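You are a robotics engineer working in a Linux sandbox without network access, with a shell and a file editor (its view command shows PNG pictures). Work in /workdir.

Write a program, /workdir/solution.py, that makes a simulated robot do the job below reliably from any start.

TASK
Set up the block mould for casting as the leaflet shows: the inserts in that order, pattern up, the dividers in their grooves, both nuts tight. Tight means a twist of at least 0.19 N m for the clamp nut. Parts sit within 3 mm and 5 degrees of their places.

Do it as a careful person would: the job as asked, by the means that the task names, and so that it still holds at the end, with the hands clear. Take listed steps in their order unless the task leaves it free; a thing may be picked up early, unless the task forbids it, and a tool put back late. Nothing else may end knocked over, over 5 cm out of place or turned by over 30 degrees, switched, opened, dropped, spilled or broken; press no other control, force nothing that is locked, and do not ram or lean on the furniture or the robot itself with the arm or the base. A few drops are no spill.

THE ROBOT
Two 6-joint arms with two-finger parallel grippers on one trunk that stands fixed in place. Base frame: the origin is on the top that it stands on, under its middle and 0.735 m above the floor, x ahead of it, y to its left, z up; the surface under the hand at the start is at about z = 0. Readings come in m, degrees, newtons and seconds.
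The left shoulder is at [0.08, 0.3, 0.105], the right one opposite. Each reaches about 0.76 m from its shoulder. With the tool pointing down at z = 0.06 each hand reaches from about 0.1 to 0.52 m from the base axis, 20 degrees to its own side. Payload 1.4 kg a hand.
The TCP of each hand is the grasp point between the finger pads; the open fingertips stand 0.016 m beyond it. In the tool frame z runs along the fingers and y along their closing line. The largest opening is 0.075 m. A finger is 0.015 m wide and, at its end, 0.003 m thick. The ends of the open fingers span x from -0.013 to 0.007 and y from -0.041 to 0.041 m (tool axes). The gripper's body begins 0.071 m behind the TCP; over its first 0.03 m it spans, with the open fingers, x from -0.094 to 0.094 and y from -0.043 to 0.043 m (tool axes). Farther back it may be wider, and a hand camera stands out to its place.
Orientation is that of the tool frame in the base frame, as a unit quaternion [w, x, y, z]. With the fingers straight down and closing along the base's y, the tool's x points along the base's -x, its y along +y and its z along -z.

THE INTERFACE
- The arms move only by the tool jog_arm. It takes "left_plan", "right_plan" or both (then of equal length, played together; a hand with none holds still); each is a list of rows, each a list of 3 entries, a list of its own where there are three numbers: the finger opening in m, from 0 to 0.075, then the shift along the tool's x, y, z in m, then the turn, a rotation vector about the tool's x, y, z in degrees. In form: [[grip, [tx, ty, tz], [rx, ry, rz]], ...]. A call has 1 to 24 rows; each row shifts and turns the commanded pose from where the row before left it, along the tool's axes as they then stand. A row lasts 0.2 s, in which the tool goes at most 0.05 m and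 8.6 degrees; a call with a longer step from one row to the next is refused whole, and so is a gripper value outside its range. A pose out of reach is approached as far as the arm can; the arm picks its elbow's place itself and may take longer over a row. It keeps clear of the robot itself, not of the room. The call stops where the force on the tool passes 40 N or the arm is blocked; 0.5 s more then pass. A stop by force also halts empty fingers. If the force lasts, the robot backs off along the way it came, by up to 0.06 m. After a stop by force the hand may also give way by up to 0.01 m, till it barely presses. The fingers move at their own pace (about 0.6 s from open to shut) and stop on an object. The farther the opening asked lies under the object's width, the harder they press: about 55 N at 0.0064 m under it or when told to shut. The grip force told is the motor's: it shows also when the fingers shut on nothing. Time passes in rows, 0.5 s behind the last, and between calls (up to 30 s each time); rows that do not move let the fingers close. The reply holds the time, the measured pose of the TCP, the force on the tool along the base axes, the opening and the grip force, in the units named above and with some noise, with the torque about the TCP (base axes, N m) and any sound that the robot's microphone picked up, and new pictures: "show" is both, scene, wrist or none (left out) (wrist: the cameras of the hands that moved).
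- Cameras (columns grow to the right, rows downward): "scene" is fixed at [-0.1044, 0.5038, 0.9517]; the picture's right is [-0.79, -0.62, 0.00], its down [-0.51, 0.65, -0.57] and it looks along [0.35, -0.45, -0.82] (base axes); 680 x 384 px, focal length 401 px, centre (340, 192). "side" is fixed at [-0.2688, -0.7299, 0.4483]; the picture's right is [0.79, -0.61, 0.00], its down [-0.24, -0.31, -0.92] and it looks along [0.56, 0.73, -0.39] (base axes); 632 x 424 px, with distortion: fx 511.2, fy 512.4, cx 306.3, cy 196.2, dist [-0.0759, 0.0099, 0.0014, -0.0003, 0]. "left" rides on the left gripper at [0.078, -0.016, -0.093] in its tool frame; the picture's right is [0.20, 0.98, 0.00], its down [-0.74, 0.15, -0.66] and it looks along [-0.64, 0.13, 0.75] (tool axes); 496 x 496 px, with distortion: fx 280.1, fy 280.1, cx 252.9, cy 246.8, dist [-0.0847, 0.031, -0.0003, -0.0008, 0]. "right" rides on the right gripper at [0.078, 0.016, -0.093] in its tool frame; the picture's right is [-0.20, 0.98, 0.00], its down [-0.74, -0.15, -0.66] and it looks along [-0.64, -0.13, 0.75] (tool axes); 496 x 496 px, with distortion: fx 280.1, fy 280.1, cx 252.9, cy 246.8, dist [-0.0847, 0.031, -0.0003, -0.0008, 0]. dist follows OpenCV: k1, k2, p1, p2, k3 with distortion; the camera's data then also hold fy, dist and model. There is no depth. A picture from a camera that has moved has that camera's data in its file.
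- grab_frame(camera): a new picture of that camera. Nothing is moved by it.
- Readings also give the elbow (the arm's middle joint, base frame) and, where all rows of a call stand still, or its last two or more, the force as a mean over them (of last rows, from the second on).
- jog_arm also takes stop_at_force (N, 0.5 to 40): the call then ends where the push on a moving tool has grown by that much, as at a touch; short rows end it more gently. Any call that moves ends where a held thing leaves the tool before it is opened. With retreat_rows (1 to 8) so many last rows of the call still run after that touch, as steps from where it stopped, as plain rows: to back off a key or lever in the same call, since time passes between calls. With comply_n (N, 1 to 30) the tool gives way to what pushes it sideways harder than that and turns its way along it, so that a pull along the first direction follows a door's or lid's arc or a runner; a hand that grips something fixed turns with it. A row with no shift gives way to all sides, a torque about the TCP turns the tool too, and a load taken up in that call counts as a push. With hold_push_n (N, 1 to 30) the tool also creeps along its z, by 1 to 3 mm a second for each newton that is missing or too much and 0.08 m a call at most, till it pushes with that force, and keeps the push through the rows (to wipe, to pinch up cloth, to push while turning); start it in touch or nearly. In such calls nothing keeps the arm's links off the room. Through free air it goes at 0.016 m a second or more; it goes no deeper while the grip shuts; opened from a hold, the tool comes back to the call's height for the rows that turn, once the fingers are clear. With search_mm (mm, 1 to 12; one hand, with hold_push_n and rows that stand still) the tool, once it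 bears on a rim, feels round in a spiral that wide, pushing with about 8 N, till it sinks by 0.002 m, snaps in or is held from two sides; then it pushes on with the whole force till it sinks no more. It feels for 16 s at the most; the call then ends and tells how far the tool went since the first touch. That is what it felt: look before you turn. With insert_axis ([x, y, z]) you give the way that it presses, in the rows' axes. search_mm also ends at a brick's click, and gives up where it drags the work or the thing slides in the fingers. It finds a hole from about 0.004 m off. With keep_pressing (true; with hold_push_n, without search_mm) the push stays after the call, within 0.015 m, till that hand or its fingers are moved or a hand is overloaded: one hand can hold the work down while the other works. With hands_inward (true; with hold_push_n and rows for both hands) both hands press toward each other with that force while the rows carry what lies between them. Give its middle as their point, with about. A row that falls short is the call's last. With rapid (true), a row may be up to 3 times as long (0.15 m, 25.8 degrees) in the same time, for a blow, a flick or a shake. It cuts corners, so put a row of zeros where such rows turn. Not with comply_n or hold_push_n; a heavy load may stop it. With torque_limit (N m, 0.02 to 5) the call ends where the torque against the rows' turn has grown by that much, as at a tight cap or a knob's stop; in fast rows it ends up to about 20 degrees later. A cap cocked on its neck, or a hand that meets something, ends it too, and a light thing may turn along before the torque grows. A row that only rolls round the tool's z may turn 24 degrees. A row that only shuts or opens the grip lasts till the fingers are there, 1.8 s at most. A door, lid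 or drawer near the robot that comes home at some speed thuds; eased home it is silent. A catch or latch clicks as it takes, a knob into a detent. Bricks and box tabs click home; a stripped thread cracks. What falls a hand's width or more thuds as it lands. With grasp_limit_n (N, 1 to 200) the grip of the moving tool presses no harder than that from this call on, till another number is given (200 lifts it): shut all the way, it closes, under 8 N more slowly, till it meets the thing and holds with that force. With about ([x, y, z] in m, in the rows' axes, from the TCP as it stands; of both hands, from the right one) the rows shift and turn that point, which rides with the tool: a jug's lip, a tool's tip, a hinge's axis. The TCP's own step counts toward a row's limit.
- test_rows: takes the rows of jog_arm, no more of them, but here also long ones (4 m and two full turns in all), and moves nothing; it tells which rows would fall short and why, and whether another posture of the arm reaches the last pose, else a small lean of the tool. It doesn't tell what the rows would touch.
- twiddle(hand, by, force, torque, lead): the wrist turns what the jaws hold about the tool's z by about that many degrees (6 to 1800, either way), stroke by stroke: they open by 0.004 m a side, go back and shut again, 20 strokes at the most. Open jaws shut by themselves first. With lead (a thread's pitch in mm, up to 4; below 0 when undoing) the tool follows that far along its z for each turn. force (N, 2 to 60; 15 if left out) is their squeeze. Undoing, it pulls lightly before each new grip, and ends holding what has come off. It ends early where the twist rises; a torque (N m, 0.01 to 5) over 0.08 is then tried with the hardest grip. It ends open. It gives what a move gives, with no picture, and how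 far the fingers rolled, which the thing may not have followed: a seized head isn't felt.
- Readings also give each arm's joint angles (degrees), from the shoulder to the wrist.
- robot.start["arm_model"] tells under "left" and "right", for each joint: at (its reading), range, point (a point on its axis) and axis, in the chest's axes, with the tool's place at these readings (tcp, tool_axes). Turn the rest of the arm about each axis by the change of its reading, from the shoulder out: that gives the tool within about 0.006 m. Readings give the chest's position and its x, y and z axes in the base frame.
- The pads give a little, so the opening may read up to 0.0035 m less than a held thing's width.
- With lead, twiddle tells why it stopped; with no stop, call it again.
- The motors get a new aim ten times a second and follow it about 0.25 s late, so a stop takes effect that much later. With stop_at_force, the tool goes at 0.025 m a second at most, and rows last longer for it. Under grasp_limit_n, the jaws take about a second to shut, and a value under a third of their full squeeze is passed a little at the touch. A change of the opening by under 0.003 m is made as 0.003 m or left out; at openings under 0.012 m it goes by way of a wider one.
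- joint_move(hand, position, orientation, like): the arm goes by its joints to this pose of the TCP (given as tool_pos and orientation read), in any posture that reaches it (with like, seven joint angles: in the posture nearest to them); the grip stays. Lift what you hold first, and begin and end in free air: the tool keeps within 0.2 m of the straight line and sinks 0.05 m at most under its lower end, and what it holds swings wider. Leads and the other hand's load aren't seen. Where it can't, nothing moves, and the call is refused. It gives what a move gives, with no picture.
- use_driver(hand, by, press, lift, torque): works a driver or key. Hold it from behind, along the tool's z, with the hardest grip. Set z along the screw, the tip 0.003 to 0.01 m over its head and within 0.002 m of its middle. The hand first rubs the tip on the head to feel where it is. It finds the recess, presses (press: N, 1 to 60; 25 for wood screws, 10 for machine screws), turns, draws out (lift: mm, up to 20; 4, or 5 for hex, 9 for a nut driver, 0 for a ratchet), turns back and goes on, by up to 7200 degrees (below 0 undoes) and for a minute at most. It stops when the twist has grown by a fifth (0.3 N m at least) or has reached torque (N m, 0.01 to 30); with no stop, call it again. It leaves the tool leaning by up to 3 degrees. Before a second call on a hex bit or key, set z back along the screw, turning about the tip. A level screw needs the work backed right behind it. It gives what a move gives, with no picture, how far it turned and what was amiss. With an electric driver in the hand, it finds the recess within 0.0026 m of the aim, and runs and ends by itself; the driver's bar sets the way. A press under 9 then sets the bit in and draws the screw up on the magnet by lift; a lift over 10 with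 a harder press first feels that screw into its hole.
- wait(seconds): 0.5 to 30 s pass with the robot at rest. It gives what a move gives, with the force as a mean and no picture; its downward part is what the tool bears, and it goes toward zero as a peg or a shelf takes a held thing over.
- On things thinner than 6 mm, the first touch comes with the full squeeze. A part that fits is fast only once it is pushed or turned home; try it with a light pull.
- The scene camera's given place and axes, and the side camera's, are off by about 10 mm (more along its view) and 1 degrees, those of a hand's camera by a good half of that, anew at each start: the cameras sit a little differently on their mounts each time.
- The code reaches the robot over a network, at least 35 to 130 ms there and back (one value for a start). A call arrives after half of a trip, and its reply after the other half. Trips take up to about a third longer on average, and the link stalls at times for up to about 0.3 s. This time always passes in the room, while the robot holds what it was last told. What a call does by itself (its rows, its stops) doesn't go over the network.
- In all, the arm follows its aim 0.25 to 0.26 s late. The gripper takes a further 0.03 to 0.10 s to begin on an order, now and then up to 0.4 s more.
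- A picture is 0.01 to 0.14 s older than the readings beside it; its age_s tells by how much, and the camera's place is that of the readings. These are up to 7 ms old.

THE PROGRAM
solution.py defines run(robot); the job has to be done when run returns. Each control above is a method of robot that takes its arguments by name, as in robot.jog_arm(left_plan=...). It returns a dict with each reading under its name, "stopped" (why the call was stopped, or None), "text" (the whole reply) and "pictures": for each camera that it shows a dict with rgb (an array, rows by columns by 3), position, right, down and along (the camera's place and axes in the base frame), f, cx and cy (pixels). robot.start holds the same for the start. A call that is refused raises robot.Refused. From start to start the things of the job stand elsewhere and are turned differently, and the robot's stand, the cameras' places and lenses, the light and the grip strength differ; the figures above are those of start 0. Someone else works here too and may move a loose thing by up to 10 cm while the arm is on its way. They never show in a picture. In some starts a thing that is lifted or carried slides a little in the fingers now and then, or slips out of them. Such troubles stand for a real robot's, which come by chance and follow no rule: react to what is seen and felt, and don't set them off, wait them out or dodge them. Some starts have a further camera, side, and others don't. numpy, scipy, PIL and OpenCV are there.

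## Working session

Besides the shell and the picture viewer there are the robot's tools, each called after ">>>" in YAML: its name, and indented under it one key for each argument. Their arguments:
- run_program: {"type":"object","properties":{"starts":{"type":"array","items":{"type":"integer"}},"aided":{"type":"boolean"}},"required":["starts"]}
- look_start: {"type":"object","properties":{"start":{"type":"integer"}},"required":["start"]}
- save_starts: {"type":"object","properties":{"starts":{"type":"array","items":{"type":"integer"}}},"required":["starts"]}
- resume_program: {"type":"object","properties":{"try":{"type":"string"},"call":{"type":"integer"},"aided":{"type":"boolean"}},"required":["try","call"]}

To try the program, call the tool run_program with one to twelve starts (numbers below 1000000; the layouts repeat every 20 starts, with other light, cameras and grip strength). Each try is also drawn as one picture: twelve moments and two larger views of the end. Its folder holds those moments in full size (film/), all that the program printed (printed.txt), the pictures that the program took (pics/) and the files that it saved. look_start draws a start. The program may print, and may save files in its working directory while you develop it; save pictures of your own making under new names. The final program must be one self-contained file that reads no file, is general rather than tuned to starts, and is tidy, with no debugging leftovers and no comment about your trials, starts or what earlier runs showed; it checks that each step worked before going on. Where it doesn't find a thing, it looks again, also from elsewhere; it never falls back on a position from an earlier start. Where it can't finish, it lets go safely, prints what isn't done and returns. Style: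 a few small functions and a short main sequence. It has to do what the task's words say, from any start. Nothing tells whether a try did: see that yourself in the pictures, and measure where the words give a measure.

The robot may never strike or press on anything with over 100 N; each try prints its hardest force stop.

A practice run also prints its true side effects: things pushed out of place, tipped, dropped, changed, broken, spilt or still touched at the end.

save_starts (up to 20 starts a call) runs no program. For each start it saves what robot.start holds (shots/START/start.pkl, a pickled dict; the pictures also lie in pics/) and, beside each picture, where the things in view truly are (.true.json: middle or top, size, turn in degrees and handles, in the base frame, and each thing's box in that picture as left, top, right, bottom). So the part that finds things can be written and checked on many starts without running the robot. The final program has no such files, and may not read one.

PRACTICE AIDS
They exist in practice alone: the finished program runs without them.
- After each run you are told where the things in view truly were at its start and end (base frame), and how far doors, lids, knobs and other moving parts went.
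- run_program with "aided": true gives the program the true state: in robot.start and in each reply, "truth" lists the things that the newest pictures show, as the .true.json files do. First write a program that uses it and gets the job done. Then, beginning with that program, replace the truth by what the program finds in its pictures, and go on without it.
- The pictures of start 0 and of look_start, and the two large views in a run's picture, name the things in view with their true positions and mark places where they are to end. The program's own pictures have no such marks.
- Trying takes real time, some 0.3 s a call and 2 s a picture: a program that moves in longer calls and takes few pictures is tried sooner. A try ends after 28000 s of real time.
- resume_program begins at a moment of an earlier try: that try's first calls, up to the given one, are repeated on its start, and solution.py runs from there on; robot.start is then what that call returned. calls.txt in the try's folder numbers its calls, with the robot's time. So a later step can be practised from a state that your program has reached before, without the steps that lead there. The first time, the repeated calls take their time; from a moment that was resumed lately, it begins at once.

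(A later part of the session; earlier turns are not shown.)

```bash
cd /workdir && ls && wc -l src/*.py dev/devlog.py && cat src/a_core.py src/b_shapes.py src/c_links.py src/c_parts.py
```

```text
Ts.pkl
bak
build.py
cal.pkl
db.pkl
dev
fit0.py
geo.py
lg.sh
lib.py
mont.py
ov.py
pics
runs
shots
solution.py
src
start0
t.py
t2.py
t3.py
tb2.py
tb3.py
tb4.py
tbias.py
tc.py
tfind.py
tplan.py
tr1.py
truth.py
tsurv.py
v
   83 src/a_core.py
   96 src/b_shapes.py
   34 src/c_links.py
  134 src/c_parts.py
  207 src/d_view.py
  172 src/e_arm.py
  146 src/f_cell.py
  151 src/f_search.py
   75 src/g_plan.py
  237 src/h_act.py
   70 src/i_nut.py
   86 src/z_main.py
   67 dev/devlog.py
 1558 total
"""Sets up the block mould: inserts, rails, dividers, clamp bars, nuts.

The hand cameras measure every part by matching the edges of its model to the picture.
Lengths are in metres, angles in degrees, poses are 4 x 4 matrices in the base frame.
"""
import itertools

import cv2
import numpy as np
from numpy.linalg import inv, norm
from scipy import ndimage
from scipy.optimize import least_squares, linear_sum_assignment
from scipy.spatial import ConvexHull, cKDTree
from scipy.spatial.transform import Rotation

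MM = 0.001
UP = np.array([0.0, 0.0, 1.0])


class Trouble(Exception):
    """A step did not work out."""


# ---------------------------------------------------------------- poses

def shift(x=0.0, y=0.0, z=0.0):
    x, y, z = np.broadcast_arrays(x, y, z)
    pose = np.tile(np.eye(4), x.shape + (1, 1))
    pose[..., :3, 3] = np.stack([x, y, z], -1)
    return pose


def turn(axis, degrees):
    angle = np.radians(degrees)
    i, j = {"x": (1, 2), "y": (2, 0), "z": (0, 1)}[axis]
    pose = np.tile(np.eye(4), np.shape(angle) + (1, 1))
    pose[..., i, i] = pose[..., j, j] = np.cos(angle)
    pose[..., j, i], pose[..., i, j] = np.sin(angle), -np.sin(angle)
    return pose


def from_step(step):
    """The pose for a shift and a rotation vector."""
    pose = shift(*step[..., :3].T)
    pose[..., :3, :3] = Rotation.from_rotvec(step[..., 3:], degrees=True).as_matrix()
    return pose


def to_step(pose):
    return np.concatenate([pose[..., :3, 3], Rotation.from_matrix(pose[..., :3, :3]).as_rotvec(degrees=True)], -1)


def between(start, end, step):
    """Poses along the straight way, both ends included; a degree counts as a millimetre."""
    way = to_step(inv(start) @ end)
    count = int(max(norm(way[:3]), norm(way[3:]) * MM) / step) + 2
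    return start @ from_step(np.linspace(0, 1, count)[:, None] * way)


def carry(pose, points):
    return points @ np.swapaxes(pose[..., :3, :3], -1, -2) + pose[..., None, :3, 3]


def place_of(pose):
    return shift(*pose[:3, 3])


def yaw_of(vector):
    return np.degrees(np.arctan2(vector[1], vector[0]))


def tilt_of(pose):
    return np.degrees(np.arccos(np.clip(pose[..., 2, 2], -1, 1)))


def hand_down(yaw, pitch):
    """Fingers down, the camera behind them as seen along yaw, the tips swung ahead by pitch."""
    return turn("z", yaw) @ turn("y", 180.0 - np.asarray(pitch))


def spread(x, y, z, about_x, about_y, about_z):
    """Standard deviations of a pose, given in millimetres and degrees."""
    return np.array([x * MM, y * MM, z * MM, about_x, about_y, about_z])


# ---------------------------------------------------------------- shapes (built from millimetres)

class Shape:
    """Convex solids for sight lines and clearance, and the lines that show in a picture."""

    def __init__(self, planes=(), dots=(), edges=(), drums=()):
        self.planes = np.reshape(planes, (-1, 14, 4))
        self.dots = np.reshape(dots, (-1, 3))
        self.edges = np.reshape(edges, (-1, 2, 3))
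        self.drums = np.reshape(drums, (-1, 3, 3))

    def __add__(self, other):
        return Shape(*map(np.concatenate, zip(vars(self).values(), vars(other).values())))

    def at(self, pose):
        drums = np.concatenate([carry(pose, self.drums[:, :2]), self.drums[:, 2:]], 1)
        return Shape(self.planes @ inv(pose), carry(pose, self.dots), carry(pose, self.edges), drums)

    def bare(self):
        return Shape(self.planes, self.dots)

    def near(self, point, reach):
        heights = self.planes[..., :3] @ point + self.planes[..., 3]
        return Shape(self.planes[heights.max(-1) < reach], self.dots[norm(self.dots - point, axis=1) < reach])

    def lines_from(self, eye):
        """The short pieces of all edges and of the drums' outlines."""
        lines = [self.edges]
        for bottom, top, (radius, _, _) in self.drums:
            axis = (top - bottom) / norm(top - bottom)
            side = np.cross(axis, eye - bottom)
            sine = min(radius / norm(side), 1.0)
            side /= norm(side)
            for sign in (-1, 1):
                out = radius * (sign * side * np.sqrt(1 - sine ** 2) + np.cross(side, axis) * sine)
                lines.append(pieces(bottom + out, top + out, 2 * MM))
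        return np.concatenate(lines)

    def distance(self, points):
        """How far points lie outside the solids (negative: inside)."""
        heights = points @ self.planes[..., :3].reshape(-1, 3).T + self.planes[..., 3].ravel()
        return heights.reshape(points.shape[:-1] + (-1, 14)).max(-1).min(-1, initial=1.0)

    def hides(self, eye, points, margin):
        """Which points lie behind the solids, these grown by the margin."""
        start = self.planes[..., :3] @ eye + self.planes[..., 3] - margin
        rate = np.einsum("nc,mkc->nmk", points - eye, self.planes[..., :3])
        crossing = -start / np.where(rate == 0, 1e-12, rate)
        enter = np.where(rate < 0, crossing, 0.0).max(-1)
        leave = np.where(rate >= 0, crossing, 1.0).min(-1)
        return (np.maximum(enter, 0.0) < np.minimum(leave, 1.0)).any(-1)


def pieces(start, end, length):
    points = np.linspace(start, end, max(2, int(norm(end - start) / length)) + 1)
    return np.stack([points[:-1], points[1:]], 1)


def line(*corners, length=3):
    corners = np.array(corners, float) * MM
    return Shape(edges=np.concatenate([pieces(a, b, length * MM) for a, b in zip(corners, corners[1:])]))


def rectangle(xs, ys, z, length=3):
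    return line(*[(xs[i], ys[j], z) for i, j in ((0, 0), (1, 0), (1, 1), (0, 1), (0, 0))], length=length)


def circle(x, y, z, radius):
    angles = np.linspace(0, 2 * np.pi, int(2 * radius) + 7)
    points = np.c_[x + radius * np.cos(angles), y + radius * np.sin(angles), np.full(len(angles), z)] * MM
    return Shape(edges=np.stack([points[:-1], points[1:]], 1))


def solid(corners, spacing=8):
    """The convex hull of the corners, with dots along its ridges."""
    hull = ConvexHull(np.array(corners, float) * MM)
    planes = np.unique(hull.equations.round(7) + 0.0, axis=0)
    if len(planes) > 14: raise ValueError(len(planes))  #dev
    touching = np.abs(hull.points @ planes[:, :3].T + planes[:, 3]) < 1e-6
    ridges = [pieces(hull.points[i], hull.points[j], spacing * MM) for i, j in itertools.combinations(hull.vertices, 2)
              if (touching[i] & touching[j]).sum() > 1]
    return Shape(np.resize(planes, (14, 4)), np.unique(np.concatenate(ridges).reshape(-1, 3).round(6), axis=0))


def box(xs, ys, zs, length=3):
    uprights = [line((x, y, zs[0]), (x, y, zs[1]), length=length) for x in xs for y in ys]
    rims = [rectangle(xs, ys, z, length) for z in zs]
    return sum(uprights + rims, solid(list(itertools.product(xs, ys, zs)), 3 * length))


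def drum(x, y, zs, radius, sides=12):
    angles = np.arange(sides) * 2 * np.pi / sides
    body = solid([(x + radius * np.cos(a), y + radius * np.sin(a), z) for a in angles for z in zs])
    return body + Shape(drums=np.array([(x, y, zs[0]), (x, y, zs[1]), (radius, 0, 0)]) * MM)


# ---------------------------------------------------------------- the arm's geometry

SHOULDER_OUT, SHOULDER_UP = 0.02, 0.105
UPPER_ARM, FOREARM, FOREARM_BEND, WRIST_LINK = 0.264, 0.25225, 13.76, 0.074
WRIST_TO_TOOL = shift(0.044, 0.0, 0.1663)


def link_poses(joints, foot):
    """Shoulder, elbow, wrist and tool for joint angles (swing, three bends, lean, roll)."""
    swing, lift, bend, pitch, lean, roll = np.moveaxis(joints, -1, 0)
    shoulder = shift(*foot, SHOULDER_UP) @ turn("z", swing) @ shift(SHOULDER_OUT) @ turn("y", lift)
    elbow = shoulder @ shift(z=UPPER_ARM) @ turn("y", bend - FOREARM_BEND)
    wrist = elbow @ shift(z=FOREARM) @ turn("y", pitch + FOREARM_BEND) @ shift(z=WRIST_LINK)
    return shoulder, elbow, wrist, wrist @ turn("x", lean) @ turn("z", roll) @ WRIST_TO_TOOL


def joints_for(tool, foot):
    """The joint angles for tool poses; NaN where the arm is too short."""
    wrist = tool @ inv(WRIST_TO_TOOL)
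    x, y, z = np.moveaxis(wrist[..., :3, 3] - [*foot, SHOULDER_UP], -1, 0)
    swing = np.degrees(np.arctan2(y, x))
    axes = turn("z", -swing) @ wrist
    total = np.arctan2(axes[..., 0, 2], axes[..., 2, 2]) % (2 * np.pi)
    out = np.hypot(x, y) - SHOULDER_OUT - WRIST_LINK * np.sin(total)
    z = z - WRIST_LINK * np.cos(total)
    with np.errstate(invalid="ignore"):
        knee = np.arccos((out ** 2 + z ** 2 - UPPER_ARM ** 2 - FOREARM ** 2) / (2 * UPPER_ARM * FOREARM))
    lift = np.arctan2(out, z) - np.arctan2(FOREARM * np.sin(knee), UPPER_ARM + FOREARM * np.cos(knee))
    bend = knee + np.radians(FOREARM_BEND)
    lean = -np.arcsin(np.clip(axes[..., 1, 2], -1, 1))
    roll = np.arctan2(axes[..., 1, 0], axes[..., 1, 1])
    return np.degrees(np.stack([np.radians(swing), lift, bend, total - lift - bend, lean, roll], -1))


# ---------------------------------------------------------------- the mould's parts and the hand

POST_X, POST_Y, STUD_TOP = 38, 101, 60
POCKETS_Y, GROOVES_Y = (56, 0, -56), (84, 28, -28, -84)
RACK_X, RACK_Y = -70, (-215, -260, -305, -350)
PLATE_TOP, BOARD_TOP = 21.5 * MM, 9.5 * MM


def plate_shape():
    shape = box((-70, 70), (-125, 125), (-12, 0), 5) + line((-54, -125, 0), (-54, 125, 0), length=5)
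    for y in POCKETS_Y:
        shape += rectangle((-25, 25), (y - 25, y + 25), 0, 4)
    for x, y in itertools.product((-POST_X, POST_X), (-POST_Y, 0, POST_Y)):
        shape += drum(x, y, (0, 49 if y else STUD_TOP - 1), 3, 6)
    return shape


def insert_shape():
    return box((-24.5, 24.5), (-24.5, 24.5), (0, 17.8), 2)


def rail_shape():
    """The holes lie on the y axis; the grooves open toward -x."""
    outline = [(9, 113), (-13, 113)]
    for y in GROOVES_Y:
        outline += [(-13, y + 3.5), (-7.5, y + 3.5), (-7.5, y - 3.5), (-13, y - 3.5)]
    outline += [(-13, -113), (9, -113), (9, 113)]
    shape = box((-13, 9), (-113, 113), (0, 40)).bare()
    for z in (0, 40):
        shape += line(*[(x, y, z) for x, y in outline])
        shape += sum((circle(0, y, z, 3.7) for y in (-POST_Y, 0, POST_Y)), Shape())
    return sum((line((x, y, 0), (x, y, 40), length=4) for x, y in outline[1:] if x != -7.5), shape)


def bar_shape():
    holes = [circle(0, y, z, 3.7) for y in (-POST_Y, 0, POST_Y) for z in (0, 8)]
    return sum(holes, box((-12, 12), (-113, 113), (0, 8)))


def divider_shape():
    return box((-30, 30), (-3, 3), (0, 40), 2)


def nut_shape():
    rims = [circle(0, 0, z, radius) for z, radius in ((0, 8), (5, 13.1), (16, 13.1), (0, 3), (16, 3))]
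    return sum(rims, drum(0, 0, (0, 5), 8) + drum(0, 0, (5, 16), 13.1))


def finger_shape():
    """The finger on the +y side, its pad at y = 0."""
    levels = [(16, -6, 2.7), (-11, -31, 7.4), (-43, -62, 21), (-71, -94, 27)]
    corners = [[(x, y, z) for x in (4.5, far) for y in (0, thick)] for z, far, thick in levels]
    outline = line((4.5, 0, 16), (4.5, 2.7, 16), (4.5, 7.4, -10.8), (4.5, 17.9, -36), length=1.5)
    outline += line((-6, 0, 16), (-8.8, 0, 13), (-16.5, 0, 5), (-35.3, 1.1, -16), length=1.5)
    return outline + solid(sum(corners[:2], []), 5) + solid(sum(corners[1:], []), 10)


def fittings_shape():
    """The dividers' rack and the battens for the bars, which are fixed to the work board."""
    rack = [box((RACK_X - 25, RACK_X + 25), (y + side - 3, y + side + 3), (-12, 0), 4) for y in RACK_Y for side in (-7, 7)]
    battens = [box((25, 135), (y - 5, y + 5), (-12, -4), 5) for y in (-370, -230)]
    return sum(rack + battens, Shape()).bare()


PLATE, FITTINGS, FINGER = plate_shape(), fittings_shape(), finger_shape()
SLAB, STRIP = box((-160, 200), (-450, 450), (-21, -12), 10), box((-70, -54), (-125, 125), (-12, 0))
FINGERTIP, PADS = shift(-0.75 * MM, 0, 16 * MM), shift(-2.5 * MM, 0, 9 * MM)
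PITCHES = (-30, -20, -10, 0, 7, 14, 21, 28, 35, 42)
MIRROR = np.diag([1.0, -1.0, 1.0, 1.0])
PALM = box((-94, 12), (-65, 65), (-110, -60), 8).bare()
WRIST = box((-80, -8), (-36, 36), (-200, -110), 10).bare()
CAMERA_BODY = box((-20, 20), (-20, 20), (-25, 2), 5).bare()


def hand_shape(opening):
    finger = FINGER.at(shift(y=opening / 2))
    return PALM + finger + finger.at(MIRROR)


def grasps(spots, yaws, height, pitches=PITCHES, leans=(), point=FINGERTIP):
    """Hand poses in a part's frame with a point of the fingers at a height, and what speaks against each."""
    attitudes = [(pitch, 0) for pitch in pitches] + [(0, lean) for lean in leans]
    x, y, yaw, pitch, lean = np.array([(*spot, yaw, *attitude) for spot in spots for yaw in yaws for attitude in attitudes]).T
    height = height + 5 * np.abs(np.sin(np.radians(pitch))) * (point is FINGERTIP)
    hands = shift(x * MM, y * MM, height * MM) @ hand_down(yaw, pitch) @ turn("x", lean) @ inv(point)
    return hands, np.hypot(x, y) / 30 + np.minimum(((pitch - 3) / 20) ** 2, 9) + np.abs(lean) * 0.7


def marks(spots, z):
    """For points in the holes and grooves of a top face: a point on the face before, the point, one behind."""
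    return np.array([[(x + aside, y + along, z) for along in (-6.5, inside, 6.5)]
                     for x, y in spots for aside in (-1, 1) for inside in (-2, 0, 2)]) * MM


class Kind:
    """A sort of loose part: its shape and colours, how it can lie, how it is held and how far it sinks in."""

    def __init__(self, name, count, shape, colours, twins, holds, width, sink, squeeze=200, leans=(0,), marks=None):
        self.name, self.count, self.shape, self.colours, self.twins = name, count, shape, colours, np.array(twins)
        (self.grasps, self.awkward), self.width, self.sink, self.squeeze = holds, width * MM, sink * MM, squeeze
        self.middle = shift(*(shape.dots.min(0) + shape.dots.max(0)) / 2)
        self.length, self.marks = np.ptp(shape.dots, axis=0).max(), marks
        self.rests = [self.leaning(lean) for lean in leans]

    def leaning(self, degrees):
        """The part on the floor, its middle over the origin."""
        pose = turn("y", degrees) @ inv(self.middle)
        return shift(z=-carry(pose, self.shape.dots)[:, 2].min()) @ pose


# Colours are polygons over log(red / green) and log(blue / green).
PINK = [(0.3, 0.3), (0.85, 0.3), (0.85, -0.05), (0.7, -0.25), (0.3, -0.03)]
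GREEN = [(-1.2, -0.15), (-0.2, -0.15), (-0.12, -1.6), (-1.2, -1.6)]
BLUE = [(-1.2, 0.1), (-0.3, 0.1), (-0.25, 0.8), (-1.2, 0.8)]
BROWN = [(0.37, -0.3), (0.8, -0.4), (1.2, -0.9), (1.2, -1.9), (0.6, -1.9), (0.42, -0.8)]
RED = [(0.75, 0.0), (2.5, 0.2), (2.5, -0.9), (1.3, -0.8), (0.8, -0.3)]
BRASS = [(-0.1, -0.3), (0.06, -0.33), (0.28, -0.68), (0.42, -1.1), (0.55, -1.9), (0.1, -1.9)]

SAME, HALF_TURN, QUARTERS, ALL_ROUND = np.eye(4), turn("z", 180), (0, 90, 180, 270), range(0, 360, 15)
ALONG, HOLES = (-60, -42, -14, 0, 14, 42, 60), [(0, y) for y in (-POST_Y, 0, POST_Y)]
INSERTS = [Kind(name + " insert", 1, insert_shape(), colours, turn("z", QUARTERS), grasps([(0, 0)], QUARTERS, 7),
                width=49, sink=4, squeeze=22) for name, colours in (("flower", PINK), ("pyramid", GREEN), ("ring", BLUE))]
RAIL = Kind("rail", 2, rail_shape(), BROWN, [SAME], grasps([(-2, y) for y in ALONG], (90, 270), 21, leans=(-20, -10, 10, 20)),
            width=22, sink=STUD_TOP, marks=marks(HOLES + [(-10, y) for y in GROOVES_Y], 40))
DIVIDER = Kind("divider", 4, divider_shape(), None, [SAME, HALF_TURN], grasps([(0, 0)], (0, 180), 27), width=6, sink=40)
BAR = Kind("clamp bar", 2, bar_shape(), RED, [SAME, HALF_TURN], grasps([(0, y) for y in ALONG], (90, 270), 1, leans=(-10, 10)),
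           width=24, sink=STUD_TOP - 40, marks=marks(HOLES, 8))
BAR.rests.append(shift(z=8 * MM) @ BAR.rests[0])
NUT = Kind("nut", 2, nut_shape(), BRASS, turn("z", ALL_ROUND),
           grasps([(0, 0)], ALL_ROUND, 11.5, (-115, -90, -65, -55, *PITCHES, 55, 63, 70, 90, 115), point=PADS),
           width=26.5, sink=STUD_TOP - 48, leans=(0, 44, 90))
KINDS = INSERTS + [RAIL, DIVIDER, BAR, NUT]
```

```bash
cd /workdir && cat src/d_view.py src/e_arm.py
```

```text
# ---------------------------------------------------------------- pictures

SIZE = 544
FAINT_EDGE = 0.025


class View:
    """A hand-camera picture, freed of distortion, with the camera's pose and the hand in front of it."""

    def __init__(self, picture, camera, hand, grey=0.0):
        self.camera, self.hand, self.focal, self.located = camera, hand, picture["f"], False
        lens = np.array([[picture["f"], 0, picture["cx"]], [0, picture.get("fy", picture["f"]), picture["cy"]], [0, 0, 1]])
        plain = np.array([[self.focal, 0, SIZE / 2], [0, self.focal, SIZE / 2], [0, 0, 1]])
        source, _ = cv2.initUndistortRectifyMap(lens, np.array(picture.get("dist", np.zeros(5))), None, plain,
                                                (SIZE, SIZE), cv2.CV_32FC2)
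        rgb = cv2.remap(np.float32(picture["rgb"]), source, None, cv2.INTER_CUBIC, borderMode=cv2.BORDER_REPLICATE)
        self.rgb = np.maximum(rgb, 0)
        self.inside = np.zeros((SIZE, SIZE), bool)
        self.inside[3:-3, 3:-3] = ((source > 3) & (source < np.array(picture["rgb"].shape[1::-1]) - 4)).all(-1)[3:-3, 3:-3]
        self.tones = np.log(self.rgb + 12)
        levels = np.log(cv2.GaussianBlur(self.rgb, None, 0.9) + 2)
        self.chroma = levels[..., ::2] - levels[..., 1:2] - grey
        self.free = self.inside.copy()
        for planes in hand.planes:
            self.free &= ~self.covered_by(hand.dots[Shape(planes).distance(hand.dots) < 1e-5], 2)
        smooth = cv2.GaussianBlur(self.tones, None, 0.8)
        slope = (cv2.Scharr(smooth, -1, 1, 0) + 1j * cv2.Scharr(smooth, -1, 0, 1)) / 32
        heading = (slope ** 2).mean(-1)
        heading *= self.inside / (cv2.dilate(np.abs(heading), np.ones((3, 3))) + FAINT_EDGE ** 2)
        self.headings = np.dstack([heading.real, heading.imag]).astype(np.float32)

    @property
    def eye(self):
        return self.camera[:3, 3]

    def move(self, motion):
        self.camera, self.hand = motion @ self.camera, self.hand.at(motion)

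    def pixels(self, points):
        local = carry(inv(self.camera), points)
        return local[..., :2] / np.maximum(local[..., 2:], 0.01) * self.focal + SIZE / 2

    def points_at(self, pixels, height):
        """Where the sight lines through pixels come down to a height."""
        rays = (pixels - SIZE / 2) / self.focal @ self.camera[:3, :2].T + self.camera[:3, 2]
        return self.eye + rays * (height - self.eye[2]) / np.minimum(rays[..., 2:], -0.01)

    def covered_by(self, points, grown=0):
        mask = np.zeros((SIZE, SIZE), np.uint8)
        cv2.fillConvexPoly(mask, cv2.convexHull(np.int32(self.pixels(points) * 8)), 1, shift=3)
        return cv2.dilate(mask, np.ones((2 * grown + 1,) * 2)) > 0

    def tint(self, colours):
        """Where the picture has one of the colours."""
        table = cv2.fillPoly(np.zeros((SIZE, SIZE), np.uint8), [np.int32(np.multiply(colours, 100) + SIZE / 2)], 1)
        return np.float32(look_up(table, self.chroma * 100 + SIZE / 2) * (self.rgb.max(-1) > 12) * self.inside)

    def shows(self, points, hiders=Shape()):
        ahead = (points - self.eye) @ self.camera[:3, 2] > 0.02
        seen = ahead & look_up(self.inside, self.pixels(points))
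        seen[seen] = ~(self.hand + hiders).hides(self.eye, points[seen], 0.6 * MM)
        return seen

    def lines(self, shape, hiders=Shape()):
        """The pieces of a shape's edges that this picture can show."""
        lines = shape.lines_from(self.eye)
        lines = lines[self.shows(lines.mean(1), hiders)]
        lines = lines[~shape.hides(self.eye, lines.mean(1), -0.15 * MM)]
        return lines[norm(np.diff(self.pixels(lines), axis=1)[:, 0], axis=1) > 0.8]

    def crossings(self, lines):
        """Middles and normals of line pieces in the picture."""
        ends = self.pixels(lines)
        along = ends[..., 1, :] - ends[..., 0, :]
        return ends.mean(-2), along[..., ::-1] * [1, -1] / (norm(along, axis=-1, keepdims=True) + 1e-9)

    def edges_near(self, middles, normals, reach):
        """Offsets along the normals to the nearest clear edge, and its strength."""
        offsets = np.arange(-reach - 2, reach + 2.1, 0.5)
        across = middles[:, None] + offsets[:, None] * normals[:, None]
        along = (normals[:, ::-1] * [1, -1])[:, None]
        profile = sum(cv2.remap(self.tones, np.float32(across + k * along), None, cv2.INTER_CUBIC) for k in range(-2, 3))
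        slope = norm(ndimage.gaussian_filter1d(profile, 1.5, axis=1, order=1), axis=2) * 2 / 5 / np.sqrt(3)
        before, here, after = slope[:, 2:-4], slope[:, 3:-3], slope[:, 4:-2]
        merit = ((here > before) & (here >= after)) * here / (here + FAINT_EDGE) / (1 + (offsets[3:-3] / reach) ** 2)
        best = np.arange(len(merit)), merit.argmax(1)
        bend = np.minimum(before - 2 * here + after, -1e-9)[best]
        return offsets[3:-3][best[1]] + 0.25 * (before - after)[best] / bend, here[best] * (merit[best] > 0)


def look_up(image, pixels):
    column, row = np.moveaxis(np.clip(np.rint(pixels), 0, SIZE - 1).astype(int), -1, 0)
    return image[row, column]


# ---------------------------------------------------------------- matching a model to a picture

def rarity(lines):
    """Weights that let the few lines across a long part count nearly as much as the many along it."""
    ways = np.diff(lines, axis=1)[:, 0]
    ways /= norm(ways, axis=1, keepdims=True)
    weights = ((np.abs(ways @ ways.T) > 0.8).sum(1) + 8.0) ** -0.75
    return weights / weights.sum()


class Match:
    """The motion that brings a shape onto its edges in a picture, within a spread about a pivot."""

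    def __init__(self, view, shape, pivot, spread, hiders=Shape(), tint=None):
        self.view, self.pivot, self.spread = view, pivot, spread
        self.step, self.count, self.share, self.doubt = np.zeros(6), 0, 0.0, spread
        lines = view.lines(shape, hiders)
        if len(lines) >= 12:
            self.search(lines, shape.dots[view.shows(shape.dots, hiders)], tint)
        for reaches in ((2.5, 2.0), (1.5, 1.5, 1.5)):
            lines = carry(inv(self.motion), view.lines(shape.at(self.motion), hiders))
            for reach in reaches if len(lines) >= 12 else ():
                self.refine(lines, reach)

    @property
    def motion(self):
        return self.motions(self.step)

    def motions(self, steps):
        """Steps are counted in standard deviations."""
        return self.pivot @ from_step(steps * self.spread) @ inv(self.pivot)

    def moved(self, steps, lines):
        return carry(self.motions(steps), lines.reshape(-1, 3)).reshape(steps.shape[:-1] + lines.shape)

    def search(self, lines, dots, tint):
        """Draws ever closer crowds of poses round those that lie best on edges and on the part's colour."""
        view, random = self.view, np.random.default_rng(0)
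        lines = lines[np.argsort(random.exponential(size=len(lines)) / rarity(lines))[:140]]
        dots, weights = dots[random.permutation(len(dots))[:60]], rarity(lines)
        tint = None if tint is None else cv2.GaussianBlur(tint, None, 1)

        def ranked(steps, blur):
            middles, normals = view.crossings(self.moved(steps, lines))
            headings = look_up(cv2.GaussianBlur(view.headings, None, blur), middles)
            nx, ny = np.moveaxis(normals, -1, 0)
            score = np.maximum(headings[..., 0] * (nx * nx - ny * ny) + headings[..., 1] * 2 * nx * ny, 0) @ weights
            if tint is not None and len(dots):
                score += 0.5 * look_up(tint, view.pixels(self.moved(steps, dots))).mean(1)
            return steps[np.argsort(0.002 * (steps ** 2).sum(1) - score)]

        steps = np.r_[[np.zeros(6)], random.normal(size=(1200, 6))]
        for _ in range(9):
            scatter = np.median(norm(view.pixels(self.moved(steps[:100], lines[:, 0])).std(0), axis=-1))
            best = ranked(steps, np.clip(scatter / 4, 0.7, 3.0))[:20]
            if scatter < 1.2:
                break
            noise = random.multivariate_normal(np.zeros(6), np.cov(best.T) + 1e-6 * np.eye(6), 300)
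            steps = np.r_[best[random.integers(0, 20, 300) * random.integers(1, 21, 300) // 20] + 0.7 * noise, best]
        slides = np.linspace(-4, 4, 81)[:, None, None] * np.eye(6)[:3]
        self.step = ranked(best[0] + slides.reshape(-1, 6), 0.7)[0]

    def refine(self, lines, reach):
        middles, normals = self.view.crossings(self.moved(self.step + np.r_[[np.zeros(6)], 0.01 * np.eye(6)], lines))
        offsets, strength = self.view.edges_near(middles[0], normals[0], reach)
        rates = ((middles[1:] - middles[0]) * normals[0]).sum(-1).T / 0.01
        change = np.zeros(6)
        for scale in (reach / 2, reach / 3, reach / 4):
            misses = offsets - rates @ change
            weights = strength ** 2 / (strength ** 2 + FAINT_EDGE ** 2) / (1 + (misses / scale) ** 2)
            stiffness = rates.T * weights @ rates + np.eye(6)
            change = np.linalg.solve(stiffness, rates.T * weights @ offsets - self.step)
        self.step = self.step + change
        found = (np.abs(offsets - rates @ change) < 0.7) & (strength > 0.4 * FAINT_EDGE)
        self.count, self.share = found.sum(), found @ rarity(lines)
        self.doubt = np.sqrt(np.diag(inv(stiffness))) * self.spread


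def slide_to_marks(view, kind, pose):
    """How far a long part has to slide along itself for its holes and grooves to stand out most."""
    slides = np.arange(-30, 31) * MM
    pixels = view.pixels(carry(pose @ shift(y=slides), kind.marks.reshape(-1, 3))).reshape(len(slides), -1, 3, 2)
    before, inside, behind = np.moveaxis(look_up(cv2.GaussianBlur(view.tones, None, 0.8), pixels), 2, 0)
    contrast = np.minimum(norm(inside - before, axis=-1), norm(inside - behind, axis=-1)) - norm(before - behind, axis=-1) / 2
    score = (np.clip(contrast, 0, 0.4) * look_up(view.free, pixels).all(-1)).sum(1)
    clear = score.max() > 1.3 * score[np.abs(slides) < 1.5 * MM].max() + 0.8
    return slides[score > 0.95 * score.max()].mean() if clear else 0.0


def measure(view, kind, pose, doubt, hiders=Shape(), pivot=None):
    """The pose near a guess at which a part best fits the picture, and how well it fits (0 to 1)."""
    tint = view.tint(kind.colours) if kind.colours else None
    pivot = pose @ kind.middle if pivot is None else pivot
    match = Match(view, kind.shape.at(pose), pivot, doubt, hiders, tint)
    pose = match.motion @ pose
    slide = 0.0 if kind.marks is None else slide_to_marks(view, kind, pose)
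    if slide:
        slid = pose @ shift(y=slide)
        other = Match(view, kind.shape.at(slid), pivot, np.minimum(doubt, spread(1, 1, 1, 1, 1, 1)), hiders, tint)
        DEV.log("    slide %.0f %.2f %.2f" % (slide * 1e3, match.share, other.share))  #dev
        if other.share > match.share - 0.02:
            match, pose = other, other.motion @ slid
    DEV.match(view, kind.name, match, kind.shape.at(pose), hiders)  #dev
    if tint is None:
        return pose, match.share
    dots = carry(pose, kind.shape.dots)
    body = view.covered_by(dots) & view.free
    halo = view.covered_by(dots, 5) & view.free
    overlap = tint[body].sum() / (body.sum() + tint[halo & ~body].sum() + 1)
    return pose, np.sqrt(match.share * overlap) * min(1, look_up(view.inside, view.pixels(dots)).mean() / 0.7)


# ---------------------------------------------------------------- an arm

WIDE_OPEN = 0.075
LOWEST = np.array([-140, -85, 30, -86, -85, -115])
HIGHEST = np.array([140, 115, 170, 86, 85, 115])
FRICTION = np.array([0.25, 0.7, 0.6, 0.6, 0.4, 0.45])
TREMBLE = np.repeat([1.9, -1.7, 1.5, -1.3, 1.1, -0.9, 0.7, -0.5, 0], 2)[:-1, None] * FRICTION * [1, 1, -1, 1, 1, 1]
SWAY_ROWS = np.array([8, 8, 8, 7, 7, 5.4])
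CALIBRATION_SPREAD = np.r_[5.0, [3.0] * 5, spread(0.3, 0.3, 0.3, 0.3, 0.3, 0.3), 30 * MM, 30 * MM, 5 * MM]


def camera_of(picture):
    pose = shift(*picture["position"])
    pose[:3, :3] = Rotation.from_matrix(np.c_[picture["right"], picture["down"], picture["along"]]).as_matrix()
    return pose


class Arm:
    """Moves one arm, and learns from its camera how far the readings lie from the truth."""

    def __init__(self, robot, side):
        self.robot, self.side = robot, side
        self.outward = 1 if side == "left" else -1
        self.foot = np.add(robot.start["arm_model"][side]["point"][0], robot.start["chest position"])[:2]
        self.errors, self.sightings, self.fix, self.swayed, self.mount_known = np.zeros(15), [], np.eye(4), 0, False
        self.grip, self.command, self.lag, self.grey = WIDE_OPEN, None, np.zeros(6), np.array([0.03, -0.06])
        self.note(robot.start)
        self.plain_mount = inv(self.reading) @ camera_of(robot.start["pictures"][side])

    def note(self, reply):
        self.reply, self.opening = reply, reply[self.side + "_width"]
        self.reading = shift(*reply[self.side + "_tool_pos"])
        self.reading[:3, :3] = Rotation.from_quat(np.roll(reply[self.side + "_orientation"], -1)).as_matrix()
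        angles = np.delete(reply[self.side + "_joint angles"], 2) - [0, 0, 0, 0, 90, 0]
        angles *= [-self.outward, 1, 1, 1, -self.outward, -self.outward]
        finer = joints_for(self.reading, self.foot)
        self.joints = finer if np.abs(finer - angles).max() < 1 else angles

    def model(self, joints, errors):
        """The true pose of the hand, given the errors of the joints (6), the camera's mount (6) and the foot (3)."""
        return shift(*errors[12:]) @ link_poses(joints + errors[:6], self.foot)[-1]

    def mount_for(self, errors):
        return FINGERTIP @ from_step(errors[6:12]) @ inv(FINGERTIP) @ self.plain_mount

    def pose_at(self, joints):
        return self.fix @ self.model(joints, self.errors)

    @property
    def pose(self):
        return self.pose_at(self.joints)

    @property
    def stand(self):
        """Where the arm's foot is, as measured against the mould."""
        return self.foot + self.errors[12:14]

    def solve(self, poses):
        """The readings at which the hand truly stands at the poses."""
        return joints_for(inv(self.fix @ shift(*self.errors[12:])) @ poses, self.foot) - self.errors[:6]

    def reach(self, poses):
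        joints = self.solve(poses)
        if (self.margin(joints) < -3).any():
            raise Trouble("a pose is out of reach")
        return joints

    def body(self, opening):
        return (hand_shape(opening) + WRIST + CAMERA_BODY.at(self.plain_mount)).bare()

    def margin(self, joints):
        """Degrees to the nearest joint limit; negative out of reach."""
        return np.nan_to_num(np.minimum(joints - LOWEST, HIGHEST - joints).min(-1), nan=-99.0)

    def learn(self, camera):
        """Takes in where the camera truly is now."""
        self.sightings.append((self.joints, camera))
        joints, cameras = map(np.array, zip(*self.sightings[-40:] + self.sightings[:8]))

        def misses(scaled):
            errors = scaled * CALIBRATION_SPREAD
            apart = to_step(self.mount_for(errors) @ inv(cameras) @ self.model(joints, errors))
            return np.r_[(apart / spread(1.5, 1.5, 1.5, 0.4, 0.4, 0.4)).ravel(), scaled]

        self.errors = least_squares(misses, self.errors / CALIBRATION_SPREAD, loss="soft_l1", f_scale=2).x * CALIBRATION_SPREAD
        self.fix = camera @ inv(self.model(self.joints, self.errors) @ self.mount_for(self.errors))

    def find_mount(self):
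        """Tells from the fingers' outline where the camera sits on the hand."""
        view = self.picture()
        fingers, view.hand = Shape(edges=view.hand.edges), Shape()
        match = Match(view, fingers, self.pose @ FINGERTIP, spread(4, 4, 4, 0.6, 0.6, 0.6))
        DEV.log("mount", self.side, match.share, match.step * match.spread * U)  #dev
        if match.share > 0.85:
            self.plain_mount = inv(match.motion @ self.pose) @ view.camera
        return match.share > 0.85

    def picture(self):
        picture = self.robot.grab_frame(camera=self.side)["pictures"][self.side]
        view = View(picture, self.pose @ self.mount_for(self.errors), hand_shape(self.opening).at(self.pose), self.grey)
        DEV.view(self, view, picture)  #dev
        return view

    def anchor(self):
        """Makes the command known again, after the start or a stop."""
        x, y, z, w = Rotation.from_matrix(self.reading[:3, :3]).as_quat()
        self.command = self.joints
        self.note(self.robot.joint_move(hand=self.side, position=self.reading[:3, 3].tolist(), orientation=[w, x, y, z],
                                        like=self.reply[self.side + "_joint angles"]))

    def follow(self, path, **options):
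        """Commands the joints through a path, a row for each entry or more. True if nothing stopped it."""
        if self.command is None:
            self.anchor()
        points = [self.command]
        for joints in path:
            step = to_step(inv(link_poses(points[-1], self.foot)[-1]) @ link_poses(joints, self.foot)[-1])
            count = max(norm(step[:3]) / 0.035, norm(step[3:]) / 8.2, np.abs(joints - points[-1]).max() / 8.2)
            points += list(np.linspace(points[-1], joints, int(count) + 2)[1:])
        poses = link_poses(np.array(points), self.foot)[-1]
        steps = to_step(inv(poses[:-1]) @ poses[1:])
        for first in range(0, len(steps), 24):
            if not self.jog(steps[first:first + 24], **options):
                return False
        self.command = points[-1]
        return True

    def jog(self, steps, **options):
        rows = [[float(self.grip), step[:3].tolist(), step[3:].tolist()] for step in steps]
        self.note(self.robot.jog_arm(**{self.side + "_plan": rows}, **options))
        self.command = None
        DEV.jog(self, rows, options)  #dev
        return not self.reply["stopped"]

    def set_grip(self, opening, **options):
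        self.grip = opening
        self.follow([self.joints if self.command is None else self.command], **options)

    def glide(self, *poses, step=10 * MM, **options):
        """Goes straight from pose to pose, leading each joint by its friction."""
        legs = [self.reach(between(start, end, step)) for start, end in zip((self.pose,) + poses, poses)]
        led = [leg[1:] + 0.8 * FRICTION * np.clip((leg[-1] - leg[0]) / 0.3, -1, 1) for leg in legs]
        return self.follow(np.concatenate(led) + self.lag, **options)

    def shimmy(self, poses, pivot, sway, step):
        """Goes from pose to pose while swaying about a pivot, so that a held part finds its way in."""
        way = np.concatenate([between(start, end, step)[1:] for start, end in zip(poses, poses[1:])])
        waves = np.sin(2 * np.pi * ((self.swayed + np.arange(len(way)))[:, None] / SWAY_ROWS + [0.25, 0, 0, 0, 0, 0]))
        path = self.reach(pivot @ from_step(waves * sway) @ inv(pivot) @ way)
        lead = 0.8 * FRICTION * np.clip(np.diff(path, axis=0, prepend=[self.joints]) / 0.08, -1, 1)
        self.swayed += len(way)
        return self.follow(path + lead + self.lag)

    def relax(self):
        """Stops pressing on what the hand touches."""
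        self.follow([self.joints + self.lag])

    def miss(self, pose, points, upright=1.0):
        """How far points fixed to the hand lie from where they would with the hand at the pose."""
        return norm((carry(pose, points) - carry(self.pose, points)) * [1, 1, upright], axis=1).max()

    def settle(self, pose, points, tolerance, tries=3, upright=1.0):
        """Brings the hand to a near pose with a dying tremble, which takes the friction out of the joints."""
        for _ in range(tries):
            if self.miss(pose, points, upright) < tolerance:
                break
            goal = self.reach(pose)
            self.follow(goal + self.lag + TREMBLE)
            self.lag = np.clip(self.lag + 0.4 * (goal - self.joints), -3, 3)
            DEV.log("   settle", round(self.miss(pose, points, upright) * 1e3, 2), to_step(inv(place_of(pose)) @ self.pose @ inv(pose) @ place_of(pose)) * U, "lag", self.lag)  #dev
```

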